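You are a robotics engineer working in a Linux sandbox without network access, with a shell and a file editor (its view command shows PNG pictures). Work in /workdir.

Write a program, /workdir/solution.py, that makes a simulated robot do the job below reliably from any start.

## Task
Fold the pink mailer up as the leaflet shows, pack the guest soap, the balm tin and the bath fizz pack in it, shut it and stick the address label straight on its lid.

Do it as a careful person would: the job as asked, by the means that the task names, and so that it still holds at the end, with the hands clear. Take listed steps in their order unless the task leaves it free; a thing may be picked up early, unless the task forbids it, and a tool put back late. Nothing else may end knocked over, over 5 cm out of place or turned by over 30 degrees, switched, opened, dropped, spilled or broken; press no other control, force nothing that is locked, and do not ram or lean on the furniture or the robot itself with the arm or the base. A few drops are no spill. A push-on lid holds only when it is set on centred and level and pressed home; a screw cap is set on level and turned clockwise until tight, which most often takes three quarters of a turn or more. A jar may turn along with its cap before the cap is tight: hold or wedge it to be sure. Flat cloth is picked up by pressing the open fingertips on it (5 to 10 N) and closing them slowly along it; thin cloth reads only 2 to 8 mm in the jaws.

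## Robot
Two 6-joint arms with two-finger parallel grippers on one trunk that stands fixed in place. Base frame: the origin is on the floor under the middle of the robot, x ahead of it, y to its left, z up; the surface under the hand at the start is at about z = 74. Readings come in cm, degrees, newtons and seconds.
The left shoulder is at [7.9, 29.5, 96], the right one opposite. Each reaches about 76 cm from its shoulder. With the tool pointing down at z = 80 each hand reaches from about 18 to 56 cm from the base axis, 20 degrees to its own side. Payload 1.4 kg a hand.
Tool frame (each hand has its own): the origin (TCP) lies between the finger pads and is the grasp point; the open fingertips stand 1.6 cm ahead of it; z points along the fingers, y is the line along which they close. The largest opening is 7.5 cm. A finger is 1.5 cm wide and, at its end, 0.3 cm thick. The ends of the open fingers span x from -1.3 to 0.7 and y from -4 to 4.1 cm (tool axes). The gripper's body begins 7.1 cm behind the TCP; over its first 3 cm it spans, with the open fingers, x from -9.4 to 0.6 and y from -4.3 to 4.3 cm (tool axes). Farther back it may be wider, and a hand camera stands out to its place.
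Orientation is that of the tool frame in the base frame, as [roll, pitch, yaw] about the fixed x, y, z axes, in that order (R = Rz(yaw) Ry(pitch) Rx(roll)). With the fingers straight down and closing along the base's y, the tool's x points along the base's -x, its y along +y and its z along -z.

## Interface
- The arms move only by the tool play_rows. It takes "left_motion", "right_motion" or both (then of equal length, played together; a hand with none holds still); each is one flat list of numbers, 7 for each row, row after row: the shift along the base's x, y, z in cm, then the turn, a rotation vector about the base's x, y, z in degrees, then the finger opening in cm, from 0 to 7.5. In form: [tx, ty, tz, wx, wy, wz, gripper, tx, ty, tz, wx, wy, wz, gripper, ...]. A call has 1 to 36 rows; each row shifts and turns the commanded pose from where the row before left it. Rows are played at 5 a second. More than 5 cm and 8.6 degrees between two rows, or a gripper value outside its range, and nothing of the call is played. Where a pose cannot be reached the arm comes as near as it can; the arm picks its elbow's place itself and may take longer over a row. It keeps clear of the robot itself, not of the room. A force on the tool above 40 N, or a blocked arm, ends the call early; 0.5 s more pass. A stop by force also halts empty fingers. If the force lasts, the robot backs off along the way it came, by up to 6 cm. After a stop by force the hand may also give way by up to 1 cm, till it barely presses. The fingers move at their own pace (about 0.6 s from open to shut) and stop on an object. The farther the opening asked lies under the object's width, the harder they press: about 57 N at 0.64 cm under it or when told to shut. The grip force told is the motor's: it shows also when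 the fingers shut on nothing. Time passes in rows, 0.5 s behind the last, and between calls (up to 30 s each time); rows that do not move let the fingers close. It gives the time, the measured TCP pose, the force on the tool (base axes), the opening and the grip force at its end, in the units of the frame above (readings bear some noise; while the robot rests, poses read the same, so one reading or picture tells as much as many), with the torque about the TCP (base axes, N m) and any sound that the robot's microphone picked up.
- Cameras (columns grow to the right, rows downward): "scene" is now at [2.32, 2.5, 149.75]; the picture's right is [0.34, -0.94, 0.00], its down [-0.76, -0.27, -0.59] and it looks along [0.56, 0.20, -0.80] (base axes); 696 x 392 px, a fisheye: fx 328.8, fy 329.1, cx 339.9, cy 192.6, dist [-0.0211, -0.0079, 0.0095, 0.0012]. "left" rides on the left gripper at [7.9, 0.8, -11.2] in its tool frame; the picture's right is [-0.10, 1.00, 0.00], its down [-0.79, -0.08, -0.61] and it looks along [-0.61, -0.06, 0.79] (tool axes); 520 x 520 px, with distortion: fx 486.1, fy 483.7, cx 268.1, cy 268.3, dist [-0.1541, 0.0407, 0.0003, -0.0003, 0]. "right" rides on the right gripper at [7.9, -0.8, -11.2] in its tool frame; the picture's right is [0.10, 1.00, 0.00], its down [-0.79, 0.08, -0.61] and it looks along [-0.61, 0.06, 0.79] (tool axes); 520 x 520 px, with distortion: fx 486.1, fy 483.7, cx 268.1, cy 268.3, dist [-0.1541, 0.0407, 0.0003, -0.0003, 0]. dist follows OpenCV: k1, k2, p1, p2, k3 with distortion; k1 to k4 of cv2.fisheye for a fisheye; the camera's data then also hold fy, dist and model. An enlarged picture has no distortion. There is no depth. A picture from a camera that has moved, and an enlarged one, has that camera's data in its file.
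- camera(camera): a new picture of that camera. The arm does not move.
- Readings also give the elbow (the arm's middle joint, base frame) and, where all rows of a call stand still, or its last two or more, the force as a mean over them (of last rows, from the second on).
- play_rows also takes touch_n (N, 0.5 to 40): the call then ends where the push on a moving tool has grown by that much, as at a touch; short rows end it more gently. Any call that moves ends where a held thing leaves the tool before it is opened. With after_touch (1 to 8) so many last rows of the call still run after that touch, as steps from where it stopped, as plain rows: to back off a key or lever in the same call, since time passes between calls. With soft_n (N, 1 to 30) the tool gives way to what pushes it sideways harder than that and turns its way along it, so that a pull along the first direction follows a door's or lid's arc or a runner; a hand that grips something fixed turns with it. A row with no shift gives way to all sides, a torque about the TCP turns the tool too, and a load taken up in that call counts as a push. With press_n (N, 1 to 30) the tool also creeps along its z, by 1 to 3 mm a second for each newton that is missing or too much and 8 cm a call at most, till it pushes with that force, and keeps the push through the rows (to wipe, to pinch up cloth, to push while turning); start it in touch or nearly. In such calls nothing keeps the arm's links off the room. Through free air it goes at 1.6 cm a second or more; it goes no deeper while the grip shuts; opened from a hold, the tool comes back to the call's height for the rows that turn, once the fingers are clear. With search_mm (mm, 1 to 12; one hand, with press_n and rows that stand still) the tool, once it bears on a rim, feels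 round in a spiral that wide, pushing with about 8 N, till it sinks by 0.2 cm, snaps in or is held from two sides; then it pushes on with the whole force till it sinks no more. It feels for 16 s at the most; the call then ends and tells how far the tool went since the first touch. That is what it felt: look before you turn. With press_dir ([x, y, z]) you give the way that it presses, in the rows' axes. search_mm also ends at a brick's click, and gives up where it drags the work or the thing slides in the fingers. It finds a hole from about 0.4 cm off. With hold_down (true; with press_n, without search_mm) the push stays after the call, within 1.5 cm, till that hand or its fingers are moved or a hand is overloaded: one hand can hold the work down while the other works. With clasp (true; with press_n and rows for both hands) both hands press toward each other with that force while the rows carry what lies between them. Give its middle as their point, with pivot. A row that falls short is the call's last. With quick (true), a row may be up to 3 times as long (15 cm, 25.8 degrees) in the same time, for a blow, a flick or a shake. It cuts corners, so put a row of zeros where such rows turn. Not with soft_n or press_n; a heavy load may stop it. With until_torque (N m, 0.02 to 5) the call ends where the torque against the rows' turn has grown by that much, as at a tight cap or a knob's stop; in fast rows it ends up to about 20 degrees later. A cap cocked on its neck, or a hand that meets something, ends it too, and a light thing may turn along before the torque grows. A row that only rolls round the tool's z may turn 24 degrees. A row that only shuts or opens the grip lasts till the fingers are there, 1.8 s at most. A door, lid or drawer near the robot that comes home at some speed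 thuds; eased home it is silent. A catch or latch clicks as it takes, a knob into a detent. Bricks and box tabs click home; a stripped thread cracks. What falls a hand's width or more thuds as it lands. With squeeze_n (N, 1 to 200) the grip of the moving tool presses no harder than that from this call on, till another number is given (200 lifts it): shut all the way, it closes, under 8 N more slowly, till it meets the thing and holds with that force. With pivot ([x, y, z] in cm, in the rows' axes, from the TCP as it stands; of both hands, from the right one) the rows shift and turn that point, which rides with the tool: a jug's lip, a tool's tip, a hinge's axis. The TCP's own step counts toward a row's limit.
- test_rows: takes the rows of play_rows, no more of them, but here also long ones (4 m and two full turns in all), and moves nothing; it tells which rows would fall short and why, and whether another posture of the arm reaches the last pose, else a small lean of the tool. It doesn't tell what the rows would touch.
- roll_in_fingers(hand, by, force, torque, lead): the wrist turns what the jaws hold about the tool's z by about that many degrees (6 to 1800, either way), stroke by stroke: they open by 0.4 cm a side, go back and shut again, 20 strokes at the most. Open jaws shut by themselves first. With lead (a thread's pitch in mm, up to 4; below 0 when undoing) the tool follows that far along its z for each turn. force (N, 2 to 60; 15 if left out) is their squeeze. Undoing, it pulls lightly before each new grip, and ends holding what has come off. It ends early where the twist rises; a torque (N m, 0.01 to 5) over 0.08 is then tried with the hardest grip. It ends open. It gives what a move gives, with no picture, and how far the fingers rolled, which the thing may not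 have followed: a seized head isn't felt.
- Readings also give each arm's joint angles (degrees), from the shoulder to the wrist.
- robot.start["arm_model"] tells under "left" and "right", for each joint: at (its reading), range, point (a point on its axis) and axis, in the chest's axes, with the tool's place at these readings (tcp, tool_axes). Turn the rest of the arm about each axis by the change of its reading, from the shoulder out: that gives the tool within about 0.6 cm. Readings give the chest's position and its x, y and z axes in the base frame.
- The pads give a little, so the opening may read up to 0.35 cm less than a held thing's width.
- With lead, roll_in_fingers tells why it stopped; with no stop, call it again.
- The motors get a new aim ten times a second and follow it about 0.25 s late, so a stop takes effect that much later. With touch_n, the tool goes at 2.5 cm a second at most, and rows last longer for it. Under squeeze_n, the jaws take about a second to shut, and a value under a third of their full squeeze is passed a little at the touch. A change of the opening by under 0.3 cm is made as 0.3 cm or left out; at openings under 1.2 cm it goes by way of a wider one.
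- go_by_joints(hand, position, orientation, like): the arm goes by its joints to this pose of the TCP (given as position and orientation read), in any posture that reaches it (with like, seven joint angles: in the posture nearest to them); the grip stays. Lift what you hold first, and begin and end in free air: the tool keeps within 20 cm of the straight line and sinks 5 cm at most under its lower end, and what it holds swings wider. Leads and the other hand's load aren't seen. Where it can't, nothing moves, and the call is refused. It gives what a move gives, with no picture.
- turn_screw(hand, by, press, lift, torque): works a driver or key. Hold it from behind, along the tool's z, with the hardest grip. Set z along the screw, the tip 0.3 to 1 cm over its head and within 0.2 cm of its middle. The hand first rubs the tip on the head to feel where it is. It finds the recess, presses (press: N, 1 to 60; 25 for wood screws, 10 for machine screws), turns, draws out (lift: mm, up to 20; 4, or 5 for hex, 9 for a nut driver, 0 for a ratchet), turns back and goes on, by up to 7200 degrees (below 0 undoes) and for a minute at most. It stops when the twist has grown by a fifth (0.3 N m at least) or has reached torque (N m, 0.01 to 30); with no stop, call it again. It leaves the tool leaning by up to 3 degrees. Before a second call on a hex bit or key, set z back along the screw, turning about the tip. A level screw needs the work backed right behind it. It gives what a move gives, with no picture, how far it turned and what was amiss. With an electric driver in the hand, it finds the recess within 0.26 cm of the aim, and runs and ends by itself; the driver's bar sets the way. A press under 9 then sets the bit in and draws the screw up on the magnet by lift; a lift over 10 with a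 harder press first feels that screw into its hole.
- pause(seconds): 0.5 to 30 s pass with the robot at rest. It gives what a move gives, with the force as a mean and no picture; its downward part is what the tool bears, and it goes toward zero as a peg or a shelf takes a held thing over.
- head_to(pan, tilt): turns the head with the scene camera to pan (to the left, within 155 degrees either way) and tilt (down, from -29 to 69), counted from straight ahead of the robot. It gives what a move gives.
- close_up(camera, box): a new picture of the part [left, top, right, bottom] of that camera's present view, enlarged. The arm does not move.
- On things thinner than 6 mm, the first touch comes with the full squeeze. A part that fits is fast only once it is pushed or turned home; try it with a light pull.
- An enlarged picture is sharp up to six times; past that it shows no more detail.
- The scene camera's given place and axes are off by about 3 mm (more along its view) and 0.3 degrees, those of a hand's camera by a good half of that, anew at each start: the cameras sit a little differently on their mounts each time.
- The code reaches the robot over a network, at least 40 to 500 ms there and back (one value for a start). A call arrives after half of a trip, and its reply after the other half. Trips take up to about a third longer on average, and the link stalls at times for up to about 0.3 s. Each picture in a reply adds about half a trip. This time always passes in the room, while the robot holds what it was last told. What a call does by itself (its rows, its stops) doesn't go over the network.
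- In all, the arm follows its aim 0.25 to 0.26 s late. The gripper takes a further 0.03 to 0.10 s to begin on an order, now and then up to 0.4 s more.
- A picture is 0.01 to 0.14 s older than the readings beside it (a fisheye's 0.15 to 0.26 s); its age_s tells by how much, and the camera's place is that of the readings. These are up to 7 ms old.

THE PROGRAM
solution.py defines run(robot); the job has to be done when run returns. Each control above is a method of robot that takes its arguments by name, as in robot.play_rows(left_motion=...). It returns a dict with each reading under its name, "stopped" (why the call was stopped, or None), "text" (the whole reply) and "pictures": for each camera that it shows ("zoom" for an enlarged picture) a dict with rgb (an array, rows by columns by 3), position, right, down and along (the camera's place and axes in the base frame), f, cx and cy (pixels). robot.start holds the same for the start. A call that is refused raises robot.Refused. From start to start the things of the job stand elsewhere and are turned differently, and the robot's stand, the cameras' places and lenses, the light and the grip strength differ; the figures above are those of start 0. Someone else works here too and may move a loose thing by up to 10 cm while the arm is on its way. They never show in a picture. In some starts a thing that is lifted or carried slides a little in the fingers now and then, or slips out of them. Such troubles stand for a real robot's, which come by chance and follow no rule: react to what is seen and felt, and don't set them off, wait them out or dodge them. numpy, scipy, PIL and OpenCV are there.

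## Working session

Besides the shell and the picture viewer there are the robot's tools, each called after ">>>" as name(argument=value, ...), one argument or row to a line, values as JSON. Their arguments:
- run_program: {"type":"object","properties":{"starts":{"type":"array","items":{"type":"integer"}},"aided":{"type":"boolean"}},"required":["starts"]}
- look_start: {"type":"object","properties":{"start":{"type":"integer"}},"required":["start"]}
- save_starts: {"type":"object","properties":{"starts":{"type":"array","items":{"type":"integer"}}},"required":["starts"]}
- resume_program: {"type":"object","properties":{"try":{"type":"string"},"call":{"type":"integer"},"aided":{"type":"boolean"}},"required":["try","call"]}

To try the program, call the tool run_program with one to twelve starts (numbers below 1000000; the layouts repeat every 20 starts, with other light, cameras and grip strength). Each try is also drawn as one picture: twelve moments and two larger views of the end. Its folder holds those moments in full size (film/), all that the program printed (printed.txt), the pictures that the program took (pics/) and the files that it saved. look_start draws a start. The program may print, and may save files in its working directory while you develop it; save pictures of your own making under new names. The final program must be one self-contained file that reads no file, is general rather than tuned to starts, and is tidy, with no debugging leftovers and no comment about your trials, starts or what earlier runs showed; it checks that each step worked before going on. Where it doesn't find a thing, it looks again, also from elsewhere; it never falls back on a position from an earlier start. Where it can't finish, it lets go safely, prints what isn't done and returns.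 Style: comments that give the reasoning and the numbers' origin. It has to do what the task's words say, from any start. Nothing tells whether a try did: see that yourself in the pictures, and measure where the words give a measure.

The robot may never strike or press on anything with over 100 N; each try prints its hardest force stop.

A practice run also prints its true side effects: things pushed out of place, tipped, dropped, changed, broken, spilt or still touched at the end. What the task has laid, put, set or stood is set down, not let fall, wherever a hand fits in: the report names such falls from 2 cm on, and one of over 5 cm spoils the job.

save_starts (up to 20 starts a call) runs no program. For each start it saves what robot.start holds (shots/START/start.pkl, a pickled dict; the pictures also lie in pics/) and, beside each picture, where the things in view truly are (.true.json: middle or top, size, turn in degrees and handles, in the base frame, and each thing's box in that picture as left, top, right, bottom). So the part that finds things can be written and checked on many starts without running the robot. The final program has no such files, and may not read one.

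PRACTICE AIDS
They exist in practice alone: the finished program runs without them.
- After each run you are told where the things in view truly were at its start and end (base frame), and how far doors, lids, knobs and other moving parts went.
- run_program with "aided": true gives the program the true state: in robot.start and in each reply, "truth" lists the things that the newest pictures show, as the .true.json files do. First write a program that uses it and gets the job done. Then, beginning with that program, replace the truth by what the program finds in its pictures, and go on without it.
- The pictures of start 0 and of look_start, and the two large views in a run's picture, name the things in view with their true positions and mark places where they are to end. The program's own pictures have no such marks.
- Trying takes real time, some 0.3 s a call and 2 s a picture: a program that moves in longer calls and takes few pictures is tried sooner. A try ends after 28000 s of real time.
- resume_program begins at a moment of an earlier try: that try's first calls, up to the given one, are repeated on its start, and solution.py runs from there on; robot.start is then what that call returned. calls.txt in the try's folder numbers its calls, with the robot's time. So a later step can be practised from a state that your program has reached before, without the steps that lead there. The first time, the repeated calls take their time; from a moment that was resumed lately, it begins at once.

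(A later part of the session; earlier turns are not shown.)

```bash
cd /workdir && ls && wc -l dev/*.py && cat dev/e_job.py
```

```text
B
L
build.sh
dev
dry.py
mont.py
opt.py
pics
runs
shots
solution.py
start0
  121 dev/a_kin.py
   72 dev/b_model.py
   48 dev/b_shape.py
   95 dev/c_see.py
  282 dev/d_move.py
  241 dev/e_job.py
   10 dev/exp.py
   17 dev/kin0.py
   20 dev/lib.py
   48 dev/t1.py
    9 dev/t10.py
   26 dev/t2.py
   16 dev/t3.py
   30 dev/t4.py
   11 dev/t5.py
    6 dev/t6.py
   15 dev/t7.py
   19 dev/t8.py
   17 dev/t9.py
   35 dev/x1.py
   93 dev/z_dev.py
 1231 total


PAD = np.array([-0.5, 0, 0.3])
CREASE = 1.35


def cosd(deg):
    return np.cos(np.radians(deg))


def sind(deg):
    return np.sin(np.radians(deg))


def jaws(camera, lean=0, roll=0):
    """Tool axes: from fingers straight down with the camera toward that heading, the hand leans to the camera's side
    (the pads keep their planes) and rolls to the left of it (one fingertip rises over the other)."""
    return rot(Z, camera) @ rot(X, -roll) @ rot(Y, lean) @ np.diag([1., -1, -1])


def fingertip(R, toward, width):
    """The lowest corner of the fingertip that lies toward a direction, on its pad."""
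    return np.array([-np.clip(4 * R[2, 0], -0.6, 0.6), np.sign(R[:, 1] @ toward) * width / 2, 1.6])


def raised(T, by):
    return pose(p=by * Z) @ T


class Job(Rig):
    def __init__(self, robot):
        super().__init__(robot)
        self.angles = dict.fromkeys(PANELS, 0.0)

    def at(self, p, R, point=TIP):
        return self.box @ tool(p, R, point)

    def land(self, hand, T, width, push):
        """Set the fingertips down at T. The last 6 mm are made by the push alone, so that it comes out right wherever they touch."""
        rise = jacobian(hand, ik(hand, T)[0], TIP + push.force[3:])[2]
        hover = Push(0.006 / (rise @ np.radians(rise / STIFFNESS)) * Z, TIP + push.force[3:])
        self.go(hand, TRAVEL, (raised(T, 7), width), BRISK, (raised(T, 0.7), hover), SLOW, T, width, Push(), push)

    def hold(self, hand, u, v, R, force=20, width=OPEN):
        point = fingertip(R, X, 0)
        self.land(hand, self.at((u, v, CARD), R, point), width, Push(-force * Z, point))

    def let_go(self, hand, *path):
        """Take the push off where the hand really is, so that it does not flick the card, and leave."""
        now = self.arm[hand].now
        self.go(hand, (raised(now, 0.3), Push()), BRISK, raised(now, 2), *path)

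    def follow(self, hand, path, stride=1.5, limit=5.0):
        """Push along a path of (pose, opening, push). The wrist yields by about 1 cm for each newton, so the hand goes
        by strides from where it has really got to, and adds force while it lags. Gives the index that it has reached."""
        arm = self.arm[hand]
        spots = np.array([apply(T, push.point) for T, _, push in path])
        run = np.r_[0, np.cumsum(np.linalg.norm(np.diff(spots, axis=0), axis=1))]
        reached, aimed, extra, last = 0, 0, 0.0, len(path) - 1
        for _ in range(5 + int(1.6 * run[-1] / stride)):
            T, width, push = path[aimed]
            along = unit(push.force[:3])
            self.go(hand, (T, width, Push(push.force[:3] + extra * along, push.point)), speed=8, rest=0)
            tip = apply(arm.now, push.point)
            reached = np.linalg.norm(spots - tip, axis=1).argmin()
            lag = (spots[aimed] - tip) @ along
            if aimed == last and (lag < 0.4 or extra > 2):
                return last
            extra = np.clip(extra + lag, -0.8 * np.linalg.norm(push.force[:3]), limit)
            aimed = max(aimed, min(last, np.searchsorted(run, run[reached] + stride)))
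        return reached

    def drag(self, goal):
        hand = "left" if self.box[1, 3] + goal[1, 3] > -6 else "right"
        arm = self.arm[hand]
        self.park(OTHER[hand])
        self.hold(hand, 0, 0, jaws(SIDE[hand] * 100, 15), 8, 5.5)
        grip = inv(arm.now) @ self.box
        for _ in range(3):
            box = arm.now @ grip
            self.go(hand, STEADY, goal @ inv(level(*box[:2, 3], self.table, yaw_of(box))) @ arm.goal)
        self.box = goal
        self.let_go(hand, raised(arm.now, 8))
        self.park(hand)
        self.look()

    def flick(self, hand, spot, out, R, turns):
        """Crease a flat flap: a fingertip on the table is drawn against the cut edge and takes it up by friction.
        turns gives the angles to reach; its last panel bears the spot."""
        point, panel = fingertip(R, out, 4.2), list(turns)[-1]

        def step(share):
            F = panel_poses({name: share * angle for name, angle in turns.items()})[panel]
            return self.at(apply(F, (*spot, -CARD / 2) - 0.2 * out), R, point), Push((self.box @ F)[:3, :3] @ (share * Z - 5 * out), point)

        T, push = step(0)
        wide = fingertip(R, out, 6.6)
        self.land(hand, self.at((*spot, 0) + out, R, wide), 6.6, Push(-4.5 * Z, wide))
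        self.go(hand, (T, 4.2, Push(push.force[:3] - 4.5 * Z, point)), 4.2, rest=0)
        self.go(hand, Pace(4), push, *map(step, np.linspace(0.12, 1, 8)), rest=2)
        self.go(hand, STEADY, (raised(step(0.85)[0], 1.5), Push()), rest=0)

    def sweep(self, hand, hinge, out, span, attitude, end):
        """Fold a raised flap right over: the outer finger's pad raises it by its edge, then the fingertip presses it down.
        attitude gives the tool's axes and the opening for each angle of the flap."""
        def spoke(angle):
            return out * cosd(angle) + Z * sind(angle)

        def step(angle):
            R, width = attitude(angle)
            point, length, slope = fingertip(R, out, width), 5.35, 90 - np.degrees(np.arcsin(abs(R[2, 1])))
            overlap, square = np.interp(angle, (20, 45, 90), (1.3, 2.2, 1.6)), max(angle, min(80, slope + 10))
            tip = length * spoke(angle) - overlap * spoke(max(angle, slope)) + CARD * angle / 180 * Z
            lever = np.interp(angle, (slope - 10, slope + 10), (length, length - overlap)) * cosd(square - angle)
            return self.at(hinge + tip, R, point), width, Push(self.box[:3, :3] @ spoke(square + 90) * CREASE * span / lever, point)

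        path = [step(angle) for angle in np.arange(22, end + 1, 2.0)]
        self.follow(hand, path)
        self.let_go(hand, raised(path[-1][0], 8))

    def fold_back_ear(self, hand):
        s, other = SIDE[hand], OTHER[hand]
        R = jaws(180, 4, -8 * s)
        point = fingertip(R, s * Y, 2.6)
        self.hold(other, 2.8, -7 * s, jaws(-90 * s, 36), 20, 0)
        self.flick(hand, (8, s * 13.8), s * Y, R, {hand + " back ear": 70})
        self.go(hand, TRAVEL, (self.at((8, s * 14.7, 7.3), R, point), 2.6), STEADY, self.at((8, s * 14.7, 0.8), R, point), rest=0)
        self.sweep(hand, (8.0, s * 8.48, 0), s * Y, 4.85, lambda angle: (R, 2.6), 170)
        self.angles[hand + " back ear"] = 92
        self.let_go(other, self.at((1.5, -9 * s, 9), jaws(-100 * s, 25)))
        self.park(*HANDS)
        self.look()

    def ear_pose(self, box, wall, ear=90):
        return box @ panel_poses({"back": wall, "left back ear": ear})["left back ear"]

    def stroke(self, place, stay=False):
        """The left hand takes the upright left back ear and turns the back wall up with it, as far as the hand can lean."""
        start, wall = self.box, self.angles["back"]
        lean = max(-12, wall - 48) if stay else -12
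        spot = apply(self.ear_pose(np.eye(4), wall), (min(8.7, 7.4 + wall / 25), 12.4, 0))
        T = [self.at(spot, jaws(180, max(lean, least)), PAD) for least in (0, -4, -90)]
        self.go("left", TRAVEL, (raised(T[0], 4.5), 3.5), STEADY, raised(T[1], 2), T[2], rest=2)
        self.go("left", 0, 0)
        grip = inv(self.ear_pose(start, wall)) @ self.arm["left"].now

        def carried(angle, height):
            gained = 21 * (cosd(wall) - cosd(angle)) / max(1, place[0, 3] - start[0, 3])
            return raised(self.ear_pose(blend(start, place, np.clip(gained, 0, 1)), angle) @ grip, height)

        top = min(wall + 50 - lean, 88)
        self.go("left", STEADY, *(carried(angle, 1.0) for angle in np.linspace(wall + 5, top, 6)))
        if stay:
            self.box, self.angles["back"] = place, 92
            self.go("left", STEADY, raised(self.ear_pose(place, 90) @ grip, 0.5), (self.ear_pose(place, 93) @ grip, Push(-15 * Z, PAD)))
        else:
            self.angles["back"] = rest = 0.54 * top - 9
            self.go("left", STEADY, *(carried(angle, 0.5) for angle in np.linspace(top, rest, 4)))
            self.box = self.arm["left"].goal @ inv(self.ear_pose(pose(p=0.5 * Z), rest) @ grip)
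            self.go("left", 3.5, raised(self.arm["left"].goal, 3))
        self.look()

    def crease_back(self, x=38):
        for _ in range(4):
            if self.angles["back"] < 33:
                self.stroke(level(float(x), 0, self.table, 0))

    def fold_front(self):
        leaning, hinge = jaws(120, 40, -15), np.array([-5.65, -3.7, 0])

        def attitude(angle):
            lean, roll, width = (np.interp(angle, (55, 135), ends) for ends in ((14, 34), (-29, -22), (5, 2)))
            return jaws(-87, lean, roll), width

        def on_lid(change):
            lid = panel_poses({"back": self.angles["back"] + change})["lid"]
            return self.at(apply(lid, (14.5, 2, CARD / 2)), leaning, fingertip(leaning, X, 0))

        def under(u, z):
            R, width = attitude(0)
            return self.at((u, hinge[1], z), R, fingertip(R, -X, width)), width

        self.go("left", TRAVEL, (raised(on_lid(20), 5), 0), BRISK, on_lid(10), SLOW, on_lid(-13))
        self.go("right", TRAVEL, self.at((-11, -15, 9), jaws(-90, 25, -8)), under(-11.5, 6), STEADY, under(-11.5, 3), under(-9.4, 0.8))
        self.go("left", SLOW, on_lid(5), rest=0)
        self.hold("left", 2.2, 0.3, leaning, 24, 0)
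        self.sweep("right", hinge, -X, 17.2, attitude, 176)
        self.angles.update({"front": 90, "left front ear": -36, "right front ear": -36})
        self.park("right")
        self.let_go("left", raised(self.arm["left"].now, 9))
        self.park("left")
        self.look()

    def fold_front_ear(self, hand):
        s, other = SIDE[hand], OTHER[hand]
        hinge, first, last = np.array([-5.65, s * 8.48, 1.8]), pose(jaws(110 * s, 10, -5 * s)), pose(jaws(90 * s, 36))

        def step(angle):
            spoke, across = np.array([sind(angle), s * cosd(angle), 0]), np.array([cosd(angle), -s * sind(angle), 0])
            R = blend(first, last, np.clip(angle / 150, 0, 1))[:3, :3]
            return self.at(hinge + 3.4 * spoke - 0.7 * across, R), 0, Push(self.box[:3, :3] @ across * CREASE * 4.85 / 3.4)

        self.hold(other, 1, -3.5 * s, jaws(-115 * s, 36, 8 * s), 20, 0)
        start = self.angles[hand + " front ear"] - 25
        self.go(hand, TRAVEL, (raised(step(start)[0], 6), 0), STEADY, *(step(angle)[0] for angle in np.linspace(start, 40, 6)), rest=0)
        self.follow(hand, [step(angle) for angle in np.arange(40, 186, 3.0)], stride=2.5)
        self.angles[hand + " front ear"] = 92
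        self.go(hand, (step(170)[0], Push()), *(step(angle)[0] for angle in (140, 110, 70)), BRISK, raised(step(70)[0], 7))
        self.let_go(other, raised(self.arm[other].now, 9))
        self.park(*HANDS)
        self.look()

    def stand_back(self, x=41):
        self.stroke(level(float(x), 0, self.table, 0), stay=True)

    def crease_sides(self):
        """The hand that holds the box rocks it onto each side flap in turn: the table starts their creases."""
        grip = inv(self.box) @ self.arm["left"].goal
        for hand, s in SIDE.items():
            self.go("left", Push(-4 * Z, PAD), *(self.box @ about((0, 9 * s, 0), X, -s * tilt) @ grip for tilt in (15, 30, 45, 30, 15, 0)))
            self.angles[hand + " outer"] = 22
        self.go("left", Push(-20 * Z, PAD))
        self.look()

    def roll_side(self, hand):
        s = SIDE[hand]
        _, edge, height = apply(panel_poses(self.angles)[hand + " inner"], (0, s * 20.02, 0)) * (1, s, 1)

        def step(out, z, roll, width, inward=0, up=0):
            R = jaws(180, 35, -s * roll)
            point = fingertip(R, -s * Y, width)
            return self.at((-0.3, s * out, z), R, point), width, Push(self.box[:3, :3] @ (0, -s * inward, up), point)

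        low = max(0.8, height - 2.4)
        self.go(hand, TRAVEL, step(edge + 1.8, height + 3, 22, 0), STEADY, step(edge + 1.2, low + 1, 25, 0), step(edge, low, 28, 0))
        marks = np.array([(edge - 1, low, 28, 0, 2, 0.5), (16.3, 5.4, 28, 0, 1.6, 0.6), (13.2, 8.1, 25, 2, 1.5, 0.6), (9.5, 9.4, 22, 4, 2.5, 0), (7.5, 9.5, 20, 5, 3.2, -1),
                          (5.6, 8.3, 17, 5.4, 2.6, -2.4), (4.7, 6, 12, 5.2, 2, -3.4), (5, 4.3, 8, 4.3, 2.5, -3.5), (6, 2.8, 3, 3, 3, -3), (7.3, 2, 0, 1.7, 3, -2)])
        self.follow(hand, [step(*(a + t * (b - a))) for a, b in zip(marks, marks[1:]) for t in np.linspace(0.125, 1, 8)], stride=2, limit=2)
        self.go(hand, step(8.5, 2, 0, 0, 2, -3), 0, 0)
        self.angles.update({hand + " outer": 90, hand + " top": 90, hand + " inner": 90})
        self.look()
```

```bash
cd /workdir && cat dev/d_move.py dev/z_dev.py dev/exp.py
```

```text
TIP = np.array([0, 0, 1.6])
OPEN = 7.5
STIFFNESS = np.radians([80, 80, 80, 10, 10, 10])


class Push:
    def __init__(self, force=(0, 0, 0), point=TIP):
        self.force, self.point = np.r_[force, np.subtract(point, TIP)], point


class Pace:
    def __init__(self, speed, swing=False):
        self.speed, self.swing = speed, swing


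TRAVEL, BRISK, STEADY, SLOW = Pace(22, swing=True), Pace(12), Pace(6), Pace(3)


class Failed(Exception):
    pass


def tool(p, R, point=TIP):
    """The TCP pose that puts a point of the tool at p."""
    return pose(R, np.asarray(p, float) - R @ point)


def sag(q):
    upper, fore, hand = np.radians([90 - q[1], q[1] + q[2] - 90 - FORE_BEND, q[1] + q[2] + q[3] - 90])
    wrist = 1.5 * np.cos(hand)
    elbow = wrist + 4.8 * np.cos(fore)
    return np.array([0, elbow + 8.2 * np.cos(upper), elbow, wrist, 0, 0])


class Arm:
    spring = np.zeros(6)

    def __init__(self, hand, reply):
        self.hand = hand
        self.sent = read_pose(hand, reply)
        self.q = ik(hand, self.sent)[0]
        self.grip = OPEN
        self.offset, self.give, self.mount = np.zeros(6), np.zeros(6), np.eye(4)
        self.way = np.zeros(6)
        self.friction = np.array([0.35, 1.5, 1.0, 1.0, 0.9, 0.65])
        self.bias = np.array([0, -0.3, 0.1, -0.2, 0, 0])
        self.lash = np.full(6, 0.15)
        self.push = Push().force
        self.note(reply)

    def note(self, reply):
        self.read = read_pose(self.hand, reply)
        self.q_read = ik(self.hand, self.read)[0]
        self.width, self.joints = reply[self.hand + "_width"], list(reply[self.hand + "_joint angles"])

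    def error(self, q):
        return self.offset + self.give * sag(q) - self.lash * self.way

    @property
    def goal(self):
        return fk(self.hand, self.q)

    @property
    def now(self):
        return fk(self.hand, self.q_read + self.error(self.q_read))

    def load(self):
        """The force that the fingertip exerts, from how far the joints lag behind their aim."""
        lag = ik(self.hand, self.sent)[0] - self.q_read - self.bias - self.friction * self.way
        J = jacobian(self.hand, self.q_read, TIP + self.push[3:])[:3].T
        return np.linalg.lstsq(J / (STIFFNESS * self.friction)[:, None], lag / self.friction, rcond=None)[0]

    def command(self, q, push):
        spring = jacobian(self.hand, q, TIP + push[3:])[:3].T @ push[:3] / STIFFNESS
        turn = spring - self.spring if np.allclose(q, self.q) else q - self.q
        self.way = 0.5 * self.way if push[2] < -6 and np.allclose(turn, 0) else np.clip(self.way + turn / 0.15, -1, 1)
        self.q, self.push, self.spring = q, push, spring
        aimed = np.clip(q - self.error(q) + self.bias + self.friction * self.way + spring, LOW + 0.3, HIGH - 0.3)
        return fk(self.hand, aimed)


class Rig:
    def __init__(self, robot):
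        self.robot = robot
        self.arm = {hand: Arm(hand, robot.start) for hand in HANDS}
        self.table = 74.0
        self.scene_mount = np.eye(4)
        self.heard = []

    def call(self, name, **arguments):
        reply = getattr(self.robot, name)(**arguments)
        if "left_position" in reply:
            for arm in self.arm.values():
                arm.note(reply)
        return reply

    def sampled(self, hand, path, speed, swing):
        """Joint angles, opening and push, one for each row, along a path. Its items are poses, openings, pushes
        and paces; those in one tuple are reached together."""
        arm = self.arm[hand]
        q, grip, push, out = arm.q, arm.grip, arm.push, []
        for item in path:
            end, width, force, n = q, grip, push, 0
            for goal in item if isinstance(item, tuple) else [item]:
                if isinstance(goal, Pace):
                    speed, swing = goal.speed, goal.swing
                elif isinstance(goal, Push):
                    force = goal.force
                    n = max(n, 1, np.linalg.norm((force - push)[:3]) / 6)
                elif np.isscalar(goal):
                    width, n = goal, max(n, 1)
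                else:
                    end, margin = ik(hand, goal)
                    if margin < 0:
                        raise Failed(f"the {hand} hand cannot reach {goal[:3, 3].round(1)} {end.round()}")
            a, b = fk(hand, q) @ pose(p=TIP), fk(hand, end) @ pose(p=TIP)
            n = int(np.ceil(max(n, np.linalg.norm(b[:3, 3] - a[:3, 3]) / speed * 5, abs(end - q).max() / min(7, speed * 1.2)) - 1e-6))
            for t in np.arange(1, n + 1) / max(n, 1):
                step = q + t * (end - q)
                T = blend(a, b, t)
                if swing:
                    T[:3, :3] = fk(hand, step)[:3, :3]
                straight, margin = ik(hand, T @ pose(p=-TIP))
                usable = end is not q and margin > 0 and abs(straight - step).max() < 45
                out.append((straight if usable else step, grip + t * (width - grip), push + t * (force - push)))
            q, grip, push = end, width, force
        return out

    def move(self, paths, speed=6.0, swing=False, rest=1, **options):
        """Play paths ({hand: poses and openings}) together; speed is that of the fingertips in cm/s."""
        steps = {hand: self.sampled(hand, path, speed, swing) for hand, path in paths.items()}
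        rows = []
        for k in range(max(map(len, steps.values())) + rest):
            aims = {}
            for hand, step in steps.items():
                arm = self.arm[hand]
                q, arm.grip, push = step[min(k, len(step) - 1)]
                aims[hand] = rows[-1][hand][0] if rows else arm.sent, arm.command(q, push)
            self.dev_check(aims)  #dev
            parts = 1 + int(max((np.linalg.norm(between(a, b).reshape(2, 3), axis=1) / (4.9, 8.5)).max() for a, b in aims.values()))
            rows += [{hand: (blend(a, b, (n + 1) / parts), self.arm[hand].grip) for hand, (a, b) in aims.items()} for n in range(parts)]
        self.play(rows, **options)

    def play(self, rows, **options):
        """Send rows ({hand: (commanded pose, opening)}). A call that ends early leaves the commanded pose unknown, so it is set anew."""
        while rows:
            count = -(-len(rows) // -(-len(rows) // 36))
            motions = {hand + "_motion": [] for hand in rows[0]}
            for row in rows[:count]:
                for hand, (T, width) in row.items():
                    motions[hand + "_motion"] += [*between(self.arm[hand].sent, T).tolist(), float(width)]
                    self.arm[hand].sent = T
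            reply = self.call("play_rows", **motions, **options)
            short = re.search(r"\(row (\d+): ([^;]*); short by ([\d.]+) cm", reply["text"])
            if short and not reply["stopped"] and "meet" not in short[2] and float(short[3]) < 0.3:
                count = int(short[1])
                for hand, (T, _) in rows[count - 1].items():
                    self.command_anew(hand, T)
            elif reply["stopped"] or "out of reach" in reply["text"]:
                for hand, arm in self.arm.items():
                    self.command_anew(hand, arm.read)
                    arm.q, arm.way, arm.push = arm.q_read + arm.error(arm.q_read), np.zeros(6), Push().force
                raise Failed("a move ended early: " + str(reply["stopped"] or short and short[2]))
            rows = rows[count:]

    def command_anew(self, hand, T):
        arm = self.arm[hand]
        arm.sent = T
        try:
            self.call("go_by_joints", hand=hand, position=T[:3, 3].tolist(), like=arm.joints,
                      orientation=Rot.from_matrix(T[:3, :3]).as_euler("xyz", degrees=True).tolist())
        except self.robot.Refused:
            arm.sent = arm.read

    def go(self, hand, *path, **how):
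        self.move({hand: path}, **how)

    def zoom(self, middle, radius):
        """An enlarged scene picture of a ball of that radius."""
        spokes = np.array([self.scene.T[:3, k] * s for k in (0, 1) for s in (1, -1)])
        px = self.scene.project(np.asarray(middle) + radius * spokes)
        size = np.array(self.scene.rgb.shape[1::-1])
        box = np.r_[np.clip(px.min(0), 0, size - 20), np.clip(px.max(0), 20, size)]
        view = View(self.call("close_up", camera="scene", box=[int(b) for b in box])["pictures"]["zoom"])
        view.T = view.T @ self.scene_mount
        return view

    def overview(self, pan=0, tilt=58):
        self.call("head_to", pan=pan, tilt=tilt)
        self.call("pause", seconds=0.5)
        self.scene = View(self.call("camera", camera="scene")["pictures"]["scene"])
        self.scene.T = self.scene.T @ self.scene_mount
        return self.scene

    def hand_view(self, hand):
        arm = self.arm[hand]
        view = View(self.call("camera", camera=hand)["pictures"][hand])
        view.on_tool = inv(arm.read) @ view.T
        view.T = arm.now @ view.on_tool @ arm.mount
        return view

    def park(self, *hands):
        places = {hand: pose(aim(SIDE[hand] * 40, 0), (25, SIDE[hand] * 46, 98)) for hand in hands}
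        paths = {hand: [T] for hand, T in places.items() if not np.allclose(T, self.arm[hand].goal)}
        if paths:
            self.move(paths, speed=20, swing=True)

    def calibrate(self):
        self.park(*HANDS)
        for pan, tilt in ((0, 58), (15, 50), (-15, 50), (0, 66)):
            blank = search_blank(self.overview(pan, tilt), self.table)
            if blank is not None:
                break
        else:
            raise Failed("the mailer was not found")
        view = self.zoom(apply(blank, (6, 0, 0)), 24)
        above = Sighting(view, inv(view.T) @ blank, (25, 12, 6, 4, 3))
        sights = []
        for hand, arm in self.arm.items():
            s, lags = SIDE[hand], []
            middle = apply(blank, (3, 0, 0))
            bearing = np.degrees(np.arctan2(middle[1] - 30 * s, middle[0] - 6))
            for turn, tilt, roll, distance in ((0, 20, 85, 32), (-50, 35, 100, 26), (-30, 12, 20, 31), (0, 5, -10, 26), (40, 30, -110, 31), (-40, 30, -50, 27)):
                R = aim(bearing + s * turn, tilt, s * roll)
                T = tool(middle, R, np.array([7.9, 0, -11.2]) + distance * np.array([-0.61, 0, 0.79]))
                T[2, 3] = max(T[2, 3], self.table + 11)
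                T[0, 3] = max(T[0, 3], 33)
                while ik(hand, T)[1] < 6 and ik(hand, T)[0][2] < 70:
                    T[:3, 3] -= rot(Z, bearing) @ X
                if ik(hand, T)[1] < 3:
                    continue
                self.go(hand, T, speed=20, swing=True, rest=3)
                view = self.hand_view(hand)
                sight = Sighting(view, inv(view.T) @ blank, (60, 40, 25, 15, 8, 5, 4))
                lags.append((arm.way, ik(hand, arm.sent)[0] - arm.q_read))
                print(hand, sight.good, len(sight.points), arm.q.round())  #dev
                if sight.good:
                    sights.append((hand, arm.q_read, arm.way, view.on_tool, sight))
                    blank = self.adjust(blank, above, sights)
            way, lag = np.array(lags).transpose(1, 2, 0)
            for j in range(6):
                A = np.r_[np.c_[np.ones(way.shape[1]), way[j]], np.eye(2)]
                arm.bias[j], arm.friction[j] = np.linalg.lstsq(A, np.r_[lag[j], arm.bias[j], arm.friction[j]], rcond=None)[0]
            self.park(hand)
        self.box = blank

    def adjust(self, blank, above, sights):
        def weights(sight, floor):
            return np.linalg.cholesky(np.linalg.inv(4 * np.linalg.inv(sight.information) + np.diag(np.square(floor)))).T

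        def apart(A, B):
            D = inv(A) @ B
            return np.r_[D[:3, 3], rotvec(D[:3, :3])]

        own = {"left": slice(10, 28), "right": slice(28, 46)}
        per_arm = [1, 1, 1.5, 2, 2, 4] + [0.15, 0.15, 0.2, 0.2, 0.2, 0.2] + [1e-3, 0.04, 0.08, 0.4, 1e-3, 1e-3]
        spread = np.array([3, 3, 0.15, 5] + [0.3, 0.3, 0.5, 0.3, 0.3, 0.3] + 2 * per_arm)
        W = [weights(s[-1], [0.1] * 3 + [0.2] * 3) for s in sights]
        W_above = weights(above, [0.01] * 6)

        def placed(x):
            return level(blank[0, 3] + x[0], blank[1, 3] + x[1], 74 + x[2], yaw_of(blank) + x[3])

        def misfit(x):
            B = placed(x)
            out = [x / spread, W_above @ apart(above.blank, inv(above.view.T @ nudge(x[4:10])) @ B)]
            for (hand, q, way, on_tool, sight), w in zip(sights, W):
                y = x[own[hand]]
                camera = fk(hand, q + y[:6] + y[12:] * sag(q) - self.arm[hand].lash * way) @ on_tool @ nudge(y[6:12])
                out.append(w @ apart(sight.blank, inv(camera) @ B))
            return np.concatenate(out)

        fit = least_squares(misfit, np.zeros(46), x_scale=spread, loss="soft_l1", f_scale=2, ftol=1e-4)
        x = fit.x
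        for hand, arm in self.arm.items():
            y = x[own[hand]]
            arm.offset, arm.mount, arm.give = y[:6], nudge(y[6:12]), y[12:]
        self.table, self.scene_mount = 74 + x[2], nudge(x[4:10])
        self.dev_fit = x, fit.fun[46:].std()  #dev
        return placed(x)


import pickle, os, time, json
np.set_printoptions(precision=2, suppress=True, linewidth=220)
_print = print
def print(*a):
    with open('log.txt', 'a') as f: _print(*a, file=f)
SHORT = {'front wall': 'F', 'back wall': 'B', 'lid': 'Lid', 'left outer wall': 'Lo', 'left wall top': 'Lt', 'left inner wall': 'Li', 'right outer wall': 'Ro', 'right wall top': 'Rt', 'right inner wall': 'Ri',
         'left front ear': 'LFe', 'left back ear': 'LBe', 'right front ear': 'RFe', 'right back ear': 'RBe', 'left lid wing': 'Lw', 'right lid wing': 'Rw'}
KNOWN = ('time', 'left_', 'right_', 'chest', 'head', 'right joints', 'left joints', 'taken')
STUFF=[np.array([(x,y,z) for x,y in((27,-30),(38,-25),(62,-25),(62,-55),(27,-55)) for z in(74,81.5)]), block((28,66),(23,52),(74,77.2))]
class Dev(Job):
    ncall = 0; truth = {}; verbose = False; t = 0
    def call(self, name, **kw):
        r = Job.call(self, name, **kw)
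        self.last = {k: v for k, v in r.items() if 'gripper' in k} or getattr(self, 'last', {}); self.ncall += 1; self.t = r.get('time', self.t)
        if r.get('truth'): self.truth = self.truth | {t['name']: t | {'at': self.ncall} for t in r['truth']}
        extra = [l for l in r['text'].split('\n') if not l.startswith(KNOWN) and 'of its own' not in l]
        if extra: print('   !!', self.ncall, extra)
        if name in ('close_up', 'camera'):
            with open('truths.jsonl', 'a') as f: f.write(json.dumps([self.ncall, sorted(os.listdir('pics'))[-1], r.get('truth')]) + '\n')
        if name == 'play_rows':
            with open('arms.pkl', 'ab') as f: pickle.dump((self.ncall, {h: dict(a.__dict__) for h, a in self.arm.items()}, getattr(self, 'box', None)), f)
            moved = [h for h in HANDS if h + '_motion' in kw]
            if self.verbose == 'own': self.call('camera', camera=moved[0])
            if self.verbose == 'other': self.call('camera', camera=OTHER[moved[0]])
            if self.verbose == 'zoom': self.zoom(apply(self.arm[moved[0]].now, TIP), 12)
            if self.verbose: self.show(moved)
        return r
    worst = {}
    def dev_check(self, hands):
        P = {h: arm_parts(h, a.q, a.grip) for h, a in self.arm.items()}
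        def note(k, g):
            if g.min() < self.worst.get(k, (99,))[0]: self.worst[k] = (round(float(g.min()), 1), [int(i) for i in np.unravel_index(g.argmin(), g.shape)], self.ncall + 1)
        note('hands', gaps(P['left'], P['right']))
        C = {h: arm_parts(h, ik(h, hands[h][1] if h in hands else a.sent)[0], a.grip) for h, a in self.arm.items()}
        note('cmd hands', gaps(C['left'], C['right']))
        for h in hands:
            q = self.arm[h].q
            note('cmd trunk', gaps(C[h], [TRUNK])[:, 0])
            note('trunk', gaps(P[h], [TRUNK])[:, 0]); note('table', np.array([p[:, 2].min() - 74 + 9 * (k < 4) for k, p in enumerate(P[h])]))
            if hasattr(self, 'box'): note('card', gaps(P[h][2:], list(panel_bodies(self.box, self.angles).values())))
            note('stuff', gaps(P[h], STUFF))
            note('joint', np.minimum(q - LOW, HIGH - q))
    def show(self, hands=(), tag=''):
        s = f'{self.ncall} {tag}'
        for h in hands:
            a = self.arm[h]; Bi = inv(self.box)
            P = TIP + a.push[3:]; p = apply(Bi @ a.now, P)
            s += f' {h[0]}{p.round(1)} e{(p - apply(Bi @ a.goal, P)).round(1)} r{(self.box[:3, :3].T @ between(a.goal, a.now)[3:]).round().astype(int)} f{(self.box[:3, :3].T @ a.load()).round(1)} w{a.width:.1f}/{self.last[h + "_gripper_force"]:.0f}'
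        m = self.truth.get('pink mailer'); b = ''
        if m: b += f" box{apply(inv(self.box), m['centre']).round(1)} {m['yaw'] + 90 - yaw_of(self.box):.0f}/{m['tilt']}"
        b += ' ' + ' '.join(f"{SHORT.get(n[12:], n[12:])}{'=' if t.get('at') == self.ncall else '~'}{t['now']:.0f}" for n, t in sorted(self.truth.items()) if abs(t.get('now', 0)) > 2.5)
        if tag or b != getattr(self, 'shown', ''): s += b
        self.shown = b
        print(' '.join(s.split()))
    def true_box(self):
        m = self.truth['pink mailer']; return level(*m['centre'][:2], self.table, m['yaw'] + 90)
    def look(self, *a, **k):
        self.snap('look')
        if not hasattr(self, 'fix'):
            T = self.true_box(); self.fix = np.r_[self.box[:2, 3] - T[:2, 3], 0]
        self.box = pose(p=self.fix) @ self.true_box()
        for n, t in self.truth.items():
            n = n[12:].replace(' wall', '').replace('lid wing', 'wing').replace(' flap', '')
            if n in PANELS and 'now' in t: self.angles[n] = t['now']
    def snap(self, tag='', radius=19):
        self.zoom(apply(self.box, (2, 0, 4)), radius); self.show(tag='snap ' + tag + ' ' + sorted(os.listdir('pics'))[-1][:3])
    def save(self, tag):
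        pickle.dump({k: v for k, v in self.__dict__.items() if k not in ('robot', 'arm', 'scene')} | {'_arm': {h: a.__dict__ for h, a in self.arm.items()}, '_scene': self.scene.__dict__}, open(f'ck_{tag}.pkl', 'wb'))
        print(f'== {tag} done: call {self.ncall} t {self.t}'); self.worst.clear()
    def load(self, f):
        d = pickle.load(open(f, 'rb'))
        for h, a in d.pop('_arm').items(): self.arm[h].__dict__.update(a); self.arm[h].push = np.r_[self.arm[h].push, 0, 0, 0][:6]
        self.scene = View.__new__(View); self.scene.__dict__.update(d.pop('_scene'))
        self.__dict__.update(d)

def run(robot):
    j = Dev(robot)
    if RESUME: j.load('/workdir/runs/' + RESUME)
    try:
        for st in STAGES:
            name, *args = st.split(':')
            globals()[name](j, *args) if name.startswith('x_') else getattr(j, name)(*args)
            j.save(st.replace(':', '_'))
    except Exception:
        import traceback; print(traceback.format_exc()[-250:])
        j.snap('fail')

VS = {}
def V(value, lo, hi):
    import sys; f = sys._getframe(1)
    return VS.setdefault((f.f_code.co_name, f.f_lineno, f.f_lasti), [value, lo, hi])[0]
def x_v(j,how=True): j.verbose=how
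def x_q(j): j.verbose=False
def x_drag(j,x=35,y=0):
    if not hasattr(j,'fix'): j.look()
    j.drag(level(float(x),float(y),j.table,0))
def x_peek(j,hand='right',u=3,v=8,z=3,head=80,tilt=30,dist=28):
    R=aim(float(head),float(tilt),0)
    j.go(hand,TRAVEL,tool(apply(j.box,(float(u),float(v),float(z))),R,np.array([7.9,0,-11.2])+float(dist)*np.array([-.61,0,.79])),rest=2)
    j.call('camera',camera=hand)
def x_cam(j,hand): j.call('camera',camera=hand)
```

>>> resume_program(
  try="052_start11",
  call=87,
  aided=true,
)

```text
start 11: the program ran to its end; ended at 367 s after 71 calls; force stops 1, the hardest at 40 N; side effects: gift box left back ear is still touched; gift box right inner is still touched; picture: runs/068_start11/film.png
truly, at the start (base frame, cm): pink mailer middle [33.3, 1.5, 74.1], turned -95.0 degrees; guest soap middle [45.3, 34.4, 75.9], turned -127.0 degrees; pink mailer inside top [33.7, 1.5, 74.3], turned -95.0 degrees; balm tin middle [51.6, 29.7, 75.8], turned -127.0 degrees; bath fizz pack middle [57.8, 25.0, 76.0], turned -127.0 degrees; address label middle [50.7, -42.9, 81.5], turned -78.0 degrees; pink mailer right outer wall middle [32.3, -9.9, 74.1], turned to -0.0 degrees (shut 90.0, open 0.0); pink mailer right wall top middle [32.1, -12.9, 74.1], turned to 0.0 degrees (shut 90.0, open 0.0); pink mailer right inner wall middle [31.8, -15.8, 74.1], turned to 0.0 degrees (shut 90.0, open 0.0); pink mailer right front ear middle [24.2, -8.7, 74.1], turned to -0.0 degrees (shut 90.0, open 0.0); pink mailer right back ear middle [40.5, -10.1, 74.1], turned to 0.0 degrees (shut 90.0, open 0.0); pink mailer front wall middle [25.1, 2.3, 74.1], turned to -0.0 degrees (shut 90.0, open 0.0); pink mailer back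 wall middle [41.6, 0.8, 74.1], turned to -0.0 degrees (shut 90.0, open 0.0); pink mailer right lid wing middle [49.0, -9.5, 74.1], turned to 0.0 degrees (shut 90.0, open 0.0); pink mailer lid middle [49.7, 0.1, 74.1], turned to -0.0 degrees (shut 90.0, open 0.0); pink mailer left outer wall middle [34.3, 13.0, 74.1], turned to -0.0 degrees (shut 90.0, open 0.0)
truly, at the end (base frame, cm): pink mailer middle [42.3, -1.4, 74.2], turned -84.0 degrees; pink mailer inside top [42.7, -1.4, 74.3], turned -84.0 degrees; bath fizz pack middle [57.8, 25.0, 76.0], turned -127.0 degrees; pink mailer left back ear middle [44.4, 7.7, 76.6], turned to 81.6 degrees (shut 90.0, open 0.0); pink mailer right inner wall middle [43.4, -12.2, 76.1], turned to 9.2 degrees (shut 90.0, open 0.0); pink mailer left outer wall middle [41.1, 10.0, 74.2], turned to 0.2 degrees (shut 90.0, open 0.0); pink mailer right back ear middle [46.4, -8.3, 76.6], turned to 119.0 degrees (shut 90.0, open 0.0); pink mailer right outer wall middle [43.5, -12.8, 74.7], turned to 12.2 degrees (shut 90.0, open 0.0); pink mailer left wall top middle [40.8, 13.0, 74.2], turned to 0.7 degrees (shut 90.0, open 0.0); pink mailer right wall top middle [43.7, -15.0, 75.4], turned to 145.0 degrees (shut 90.0, open 0.0); pink mailer right front ear middle [36.6, -12.9, 76.5], turned to -19.9 degrees (shut 90.0, open 0.0); pink mailer left front ear middle [34.3, 8.6, 76.5], turned to -19.6 degrees (shut 90.0, open 0.0); pink mailer left inner wall middle [40.5, 15.9, 74.2], turned to 0.1 degrees (shut 90.0, open 0.0); pink mailer right lid wing middle [48.5, -10.4, 85.1], turned to -0.4 degrees (shut 90.0, open 0.0); pink mailer left lid wing middle [46.5, 8.7, 85.1], turned to 0.1 degrees (shut 90.0, open 0.0); pink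 mailer front wall middle [36.2, -2.1, 76.7], turned to 80.3 degrees (shut 90.0, open 0.0)
truly, parts that move: pink mailer right outer wall turns from 90 (shut) to 0 (open) degrees: -0 at the start, -0 to 59.5 on the way, 12.2 at the end; pink mailer right wall top turns from 90 (shut) to 0 (open) degrees: 0 at the start, 0 to 145 on the way, 145 at the end; pink mailer right inner wall turns from 90 (shut) to 0 (open) degrees: 0 at the start, 0 to 15.1 on the way, 9.2 at the end; pink mailer right front ear turns from 90 (shut) to 0 (open) degrees: -0 at the start, -77.5 to 4.1 on the way, -19.9 at the end; pink mailer right back ear turns from 90 (shut) to 0 (open) degrees: 0 at the start, 0 to 119.7 on the way, 119 at the end; pink mailer front wall turns from 90 (shut) to 0 (open) degrees: -0 at the start, -0 to 160.9 on the way, 80.3 at the end; pink mailer back wall turns from 90 (shut) to 0 (open) degrees: -0 at the start, -0 to 92.5 on the way, 92.2 at the end; pink mailer right lid wing turns from 90 (shut) to 0 (open) degrees: 0 at the start, -0.4 to 0 on the way, -0.4 at the end
```

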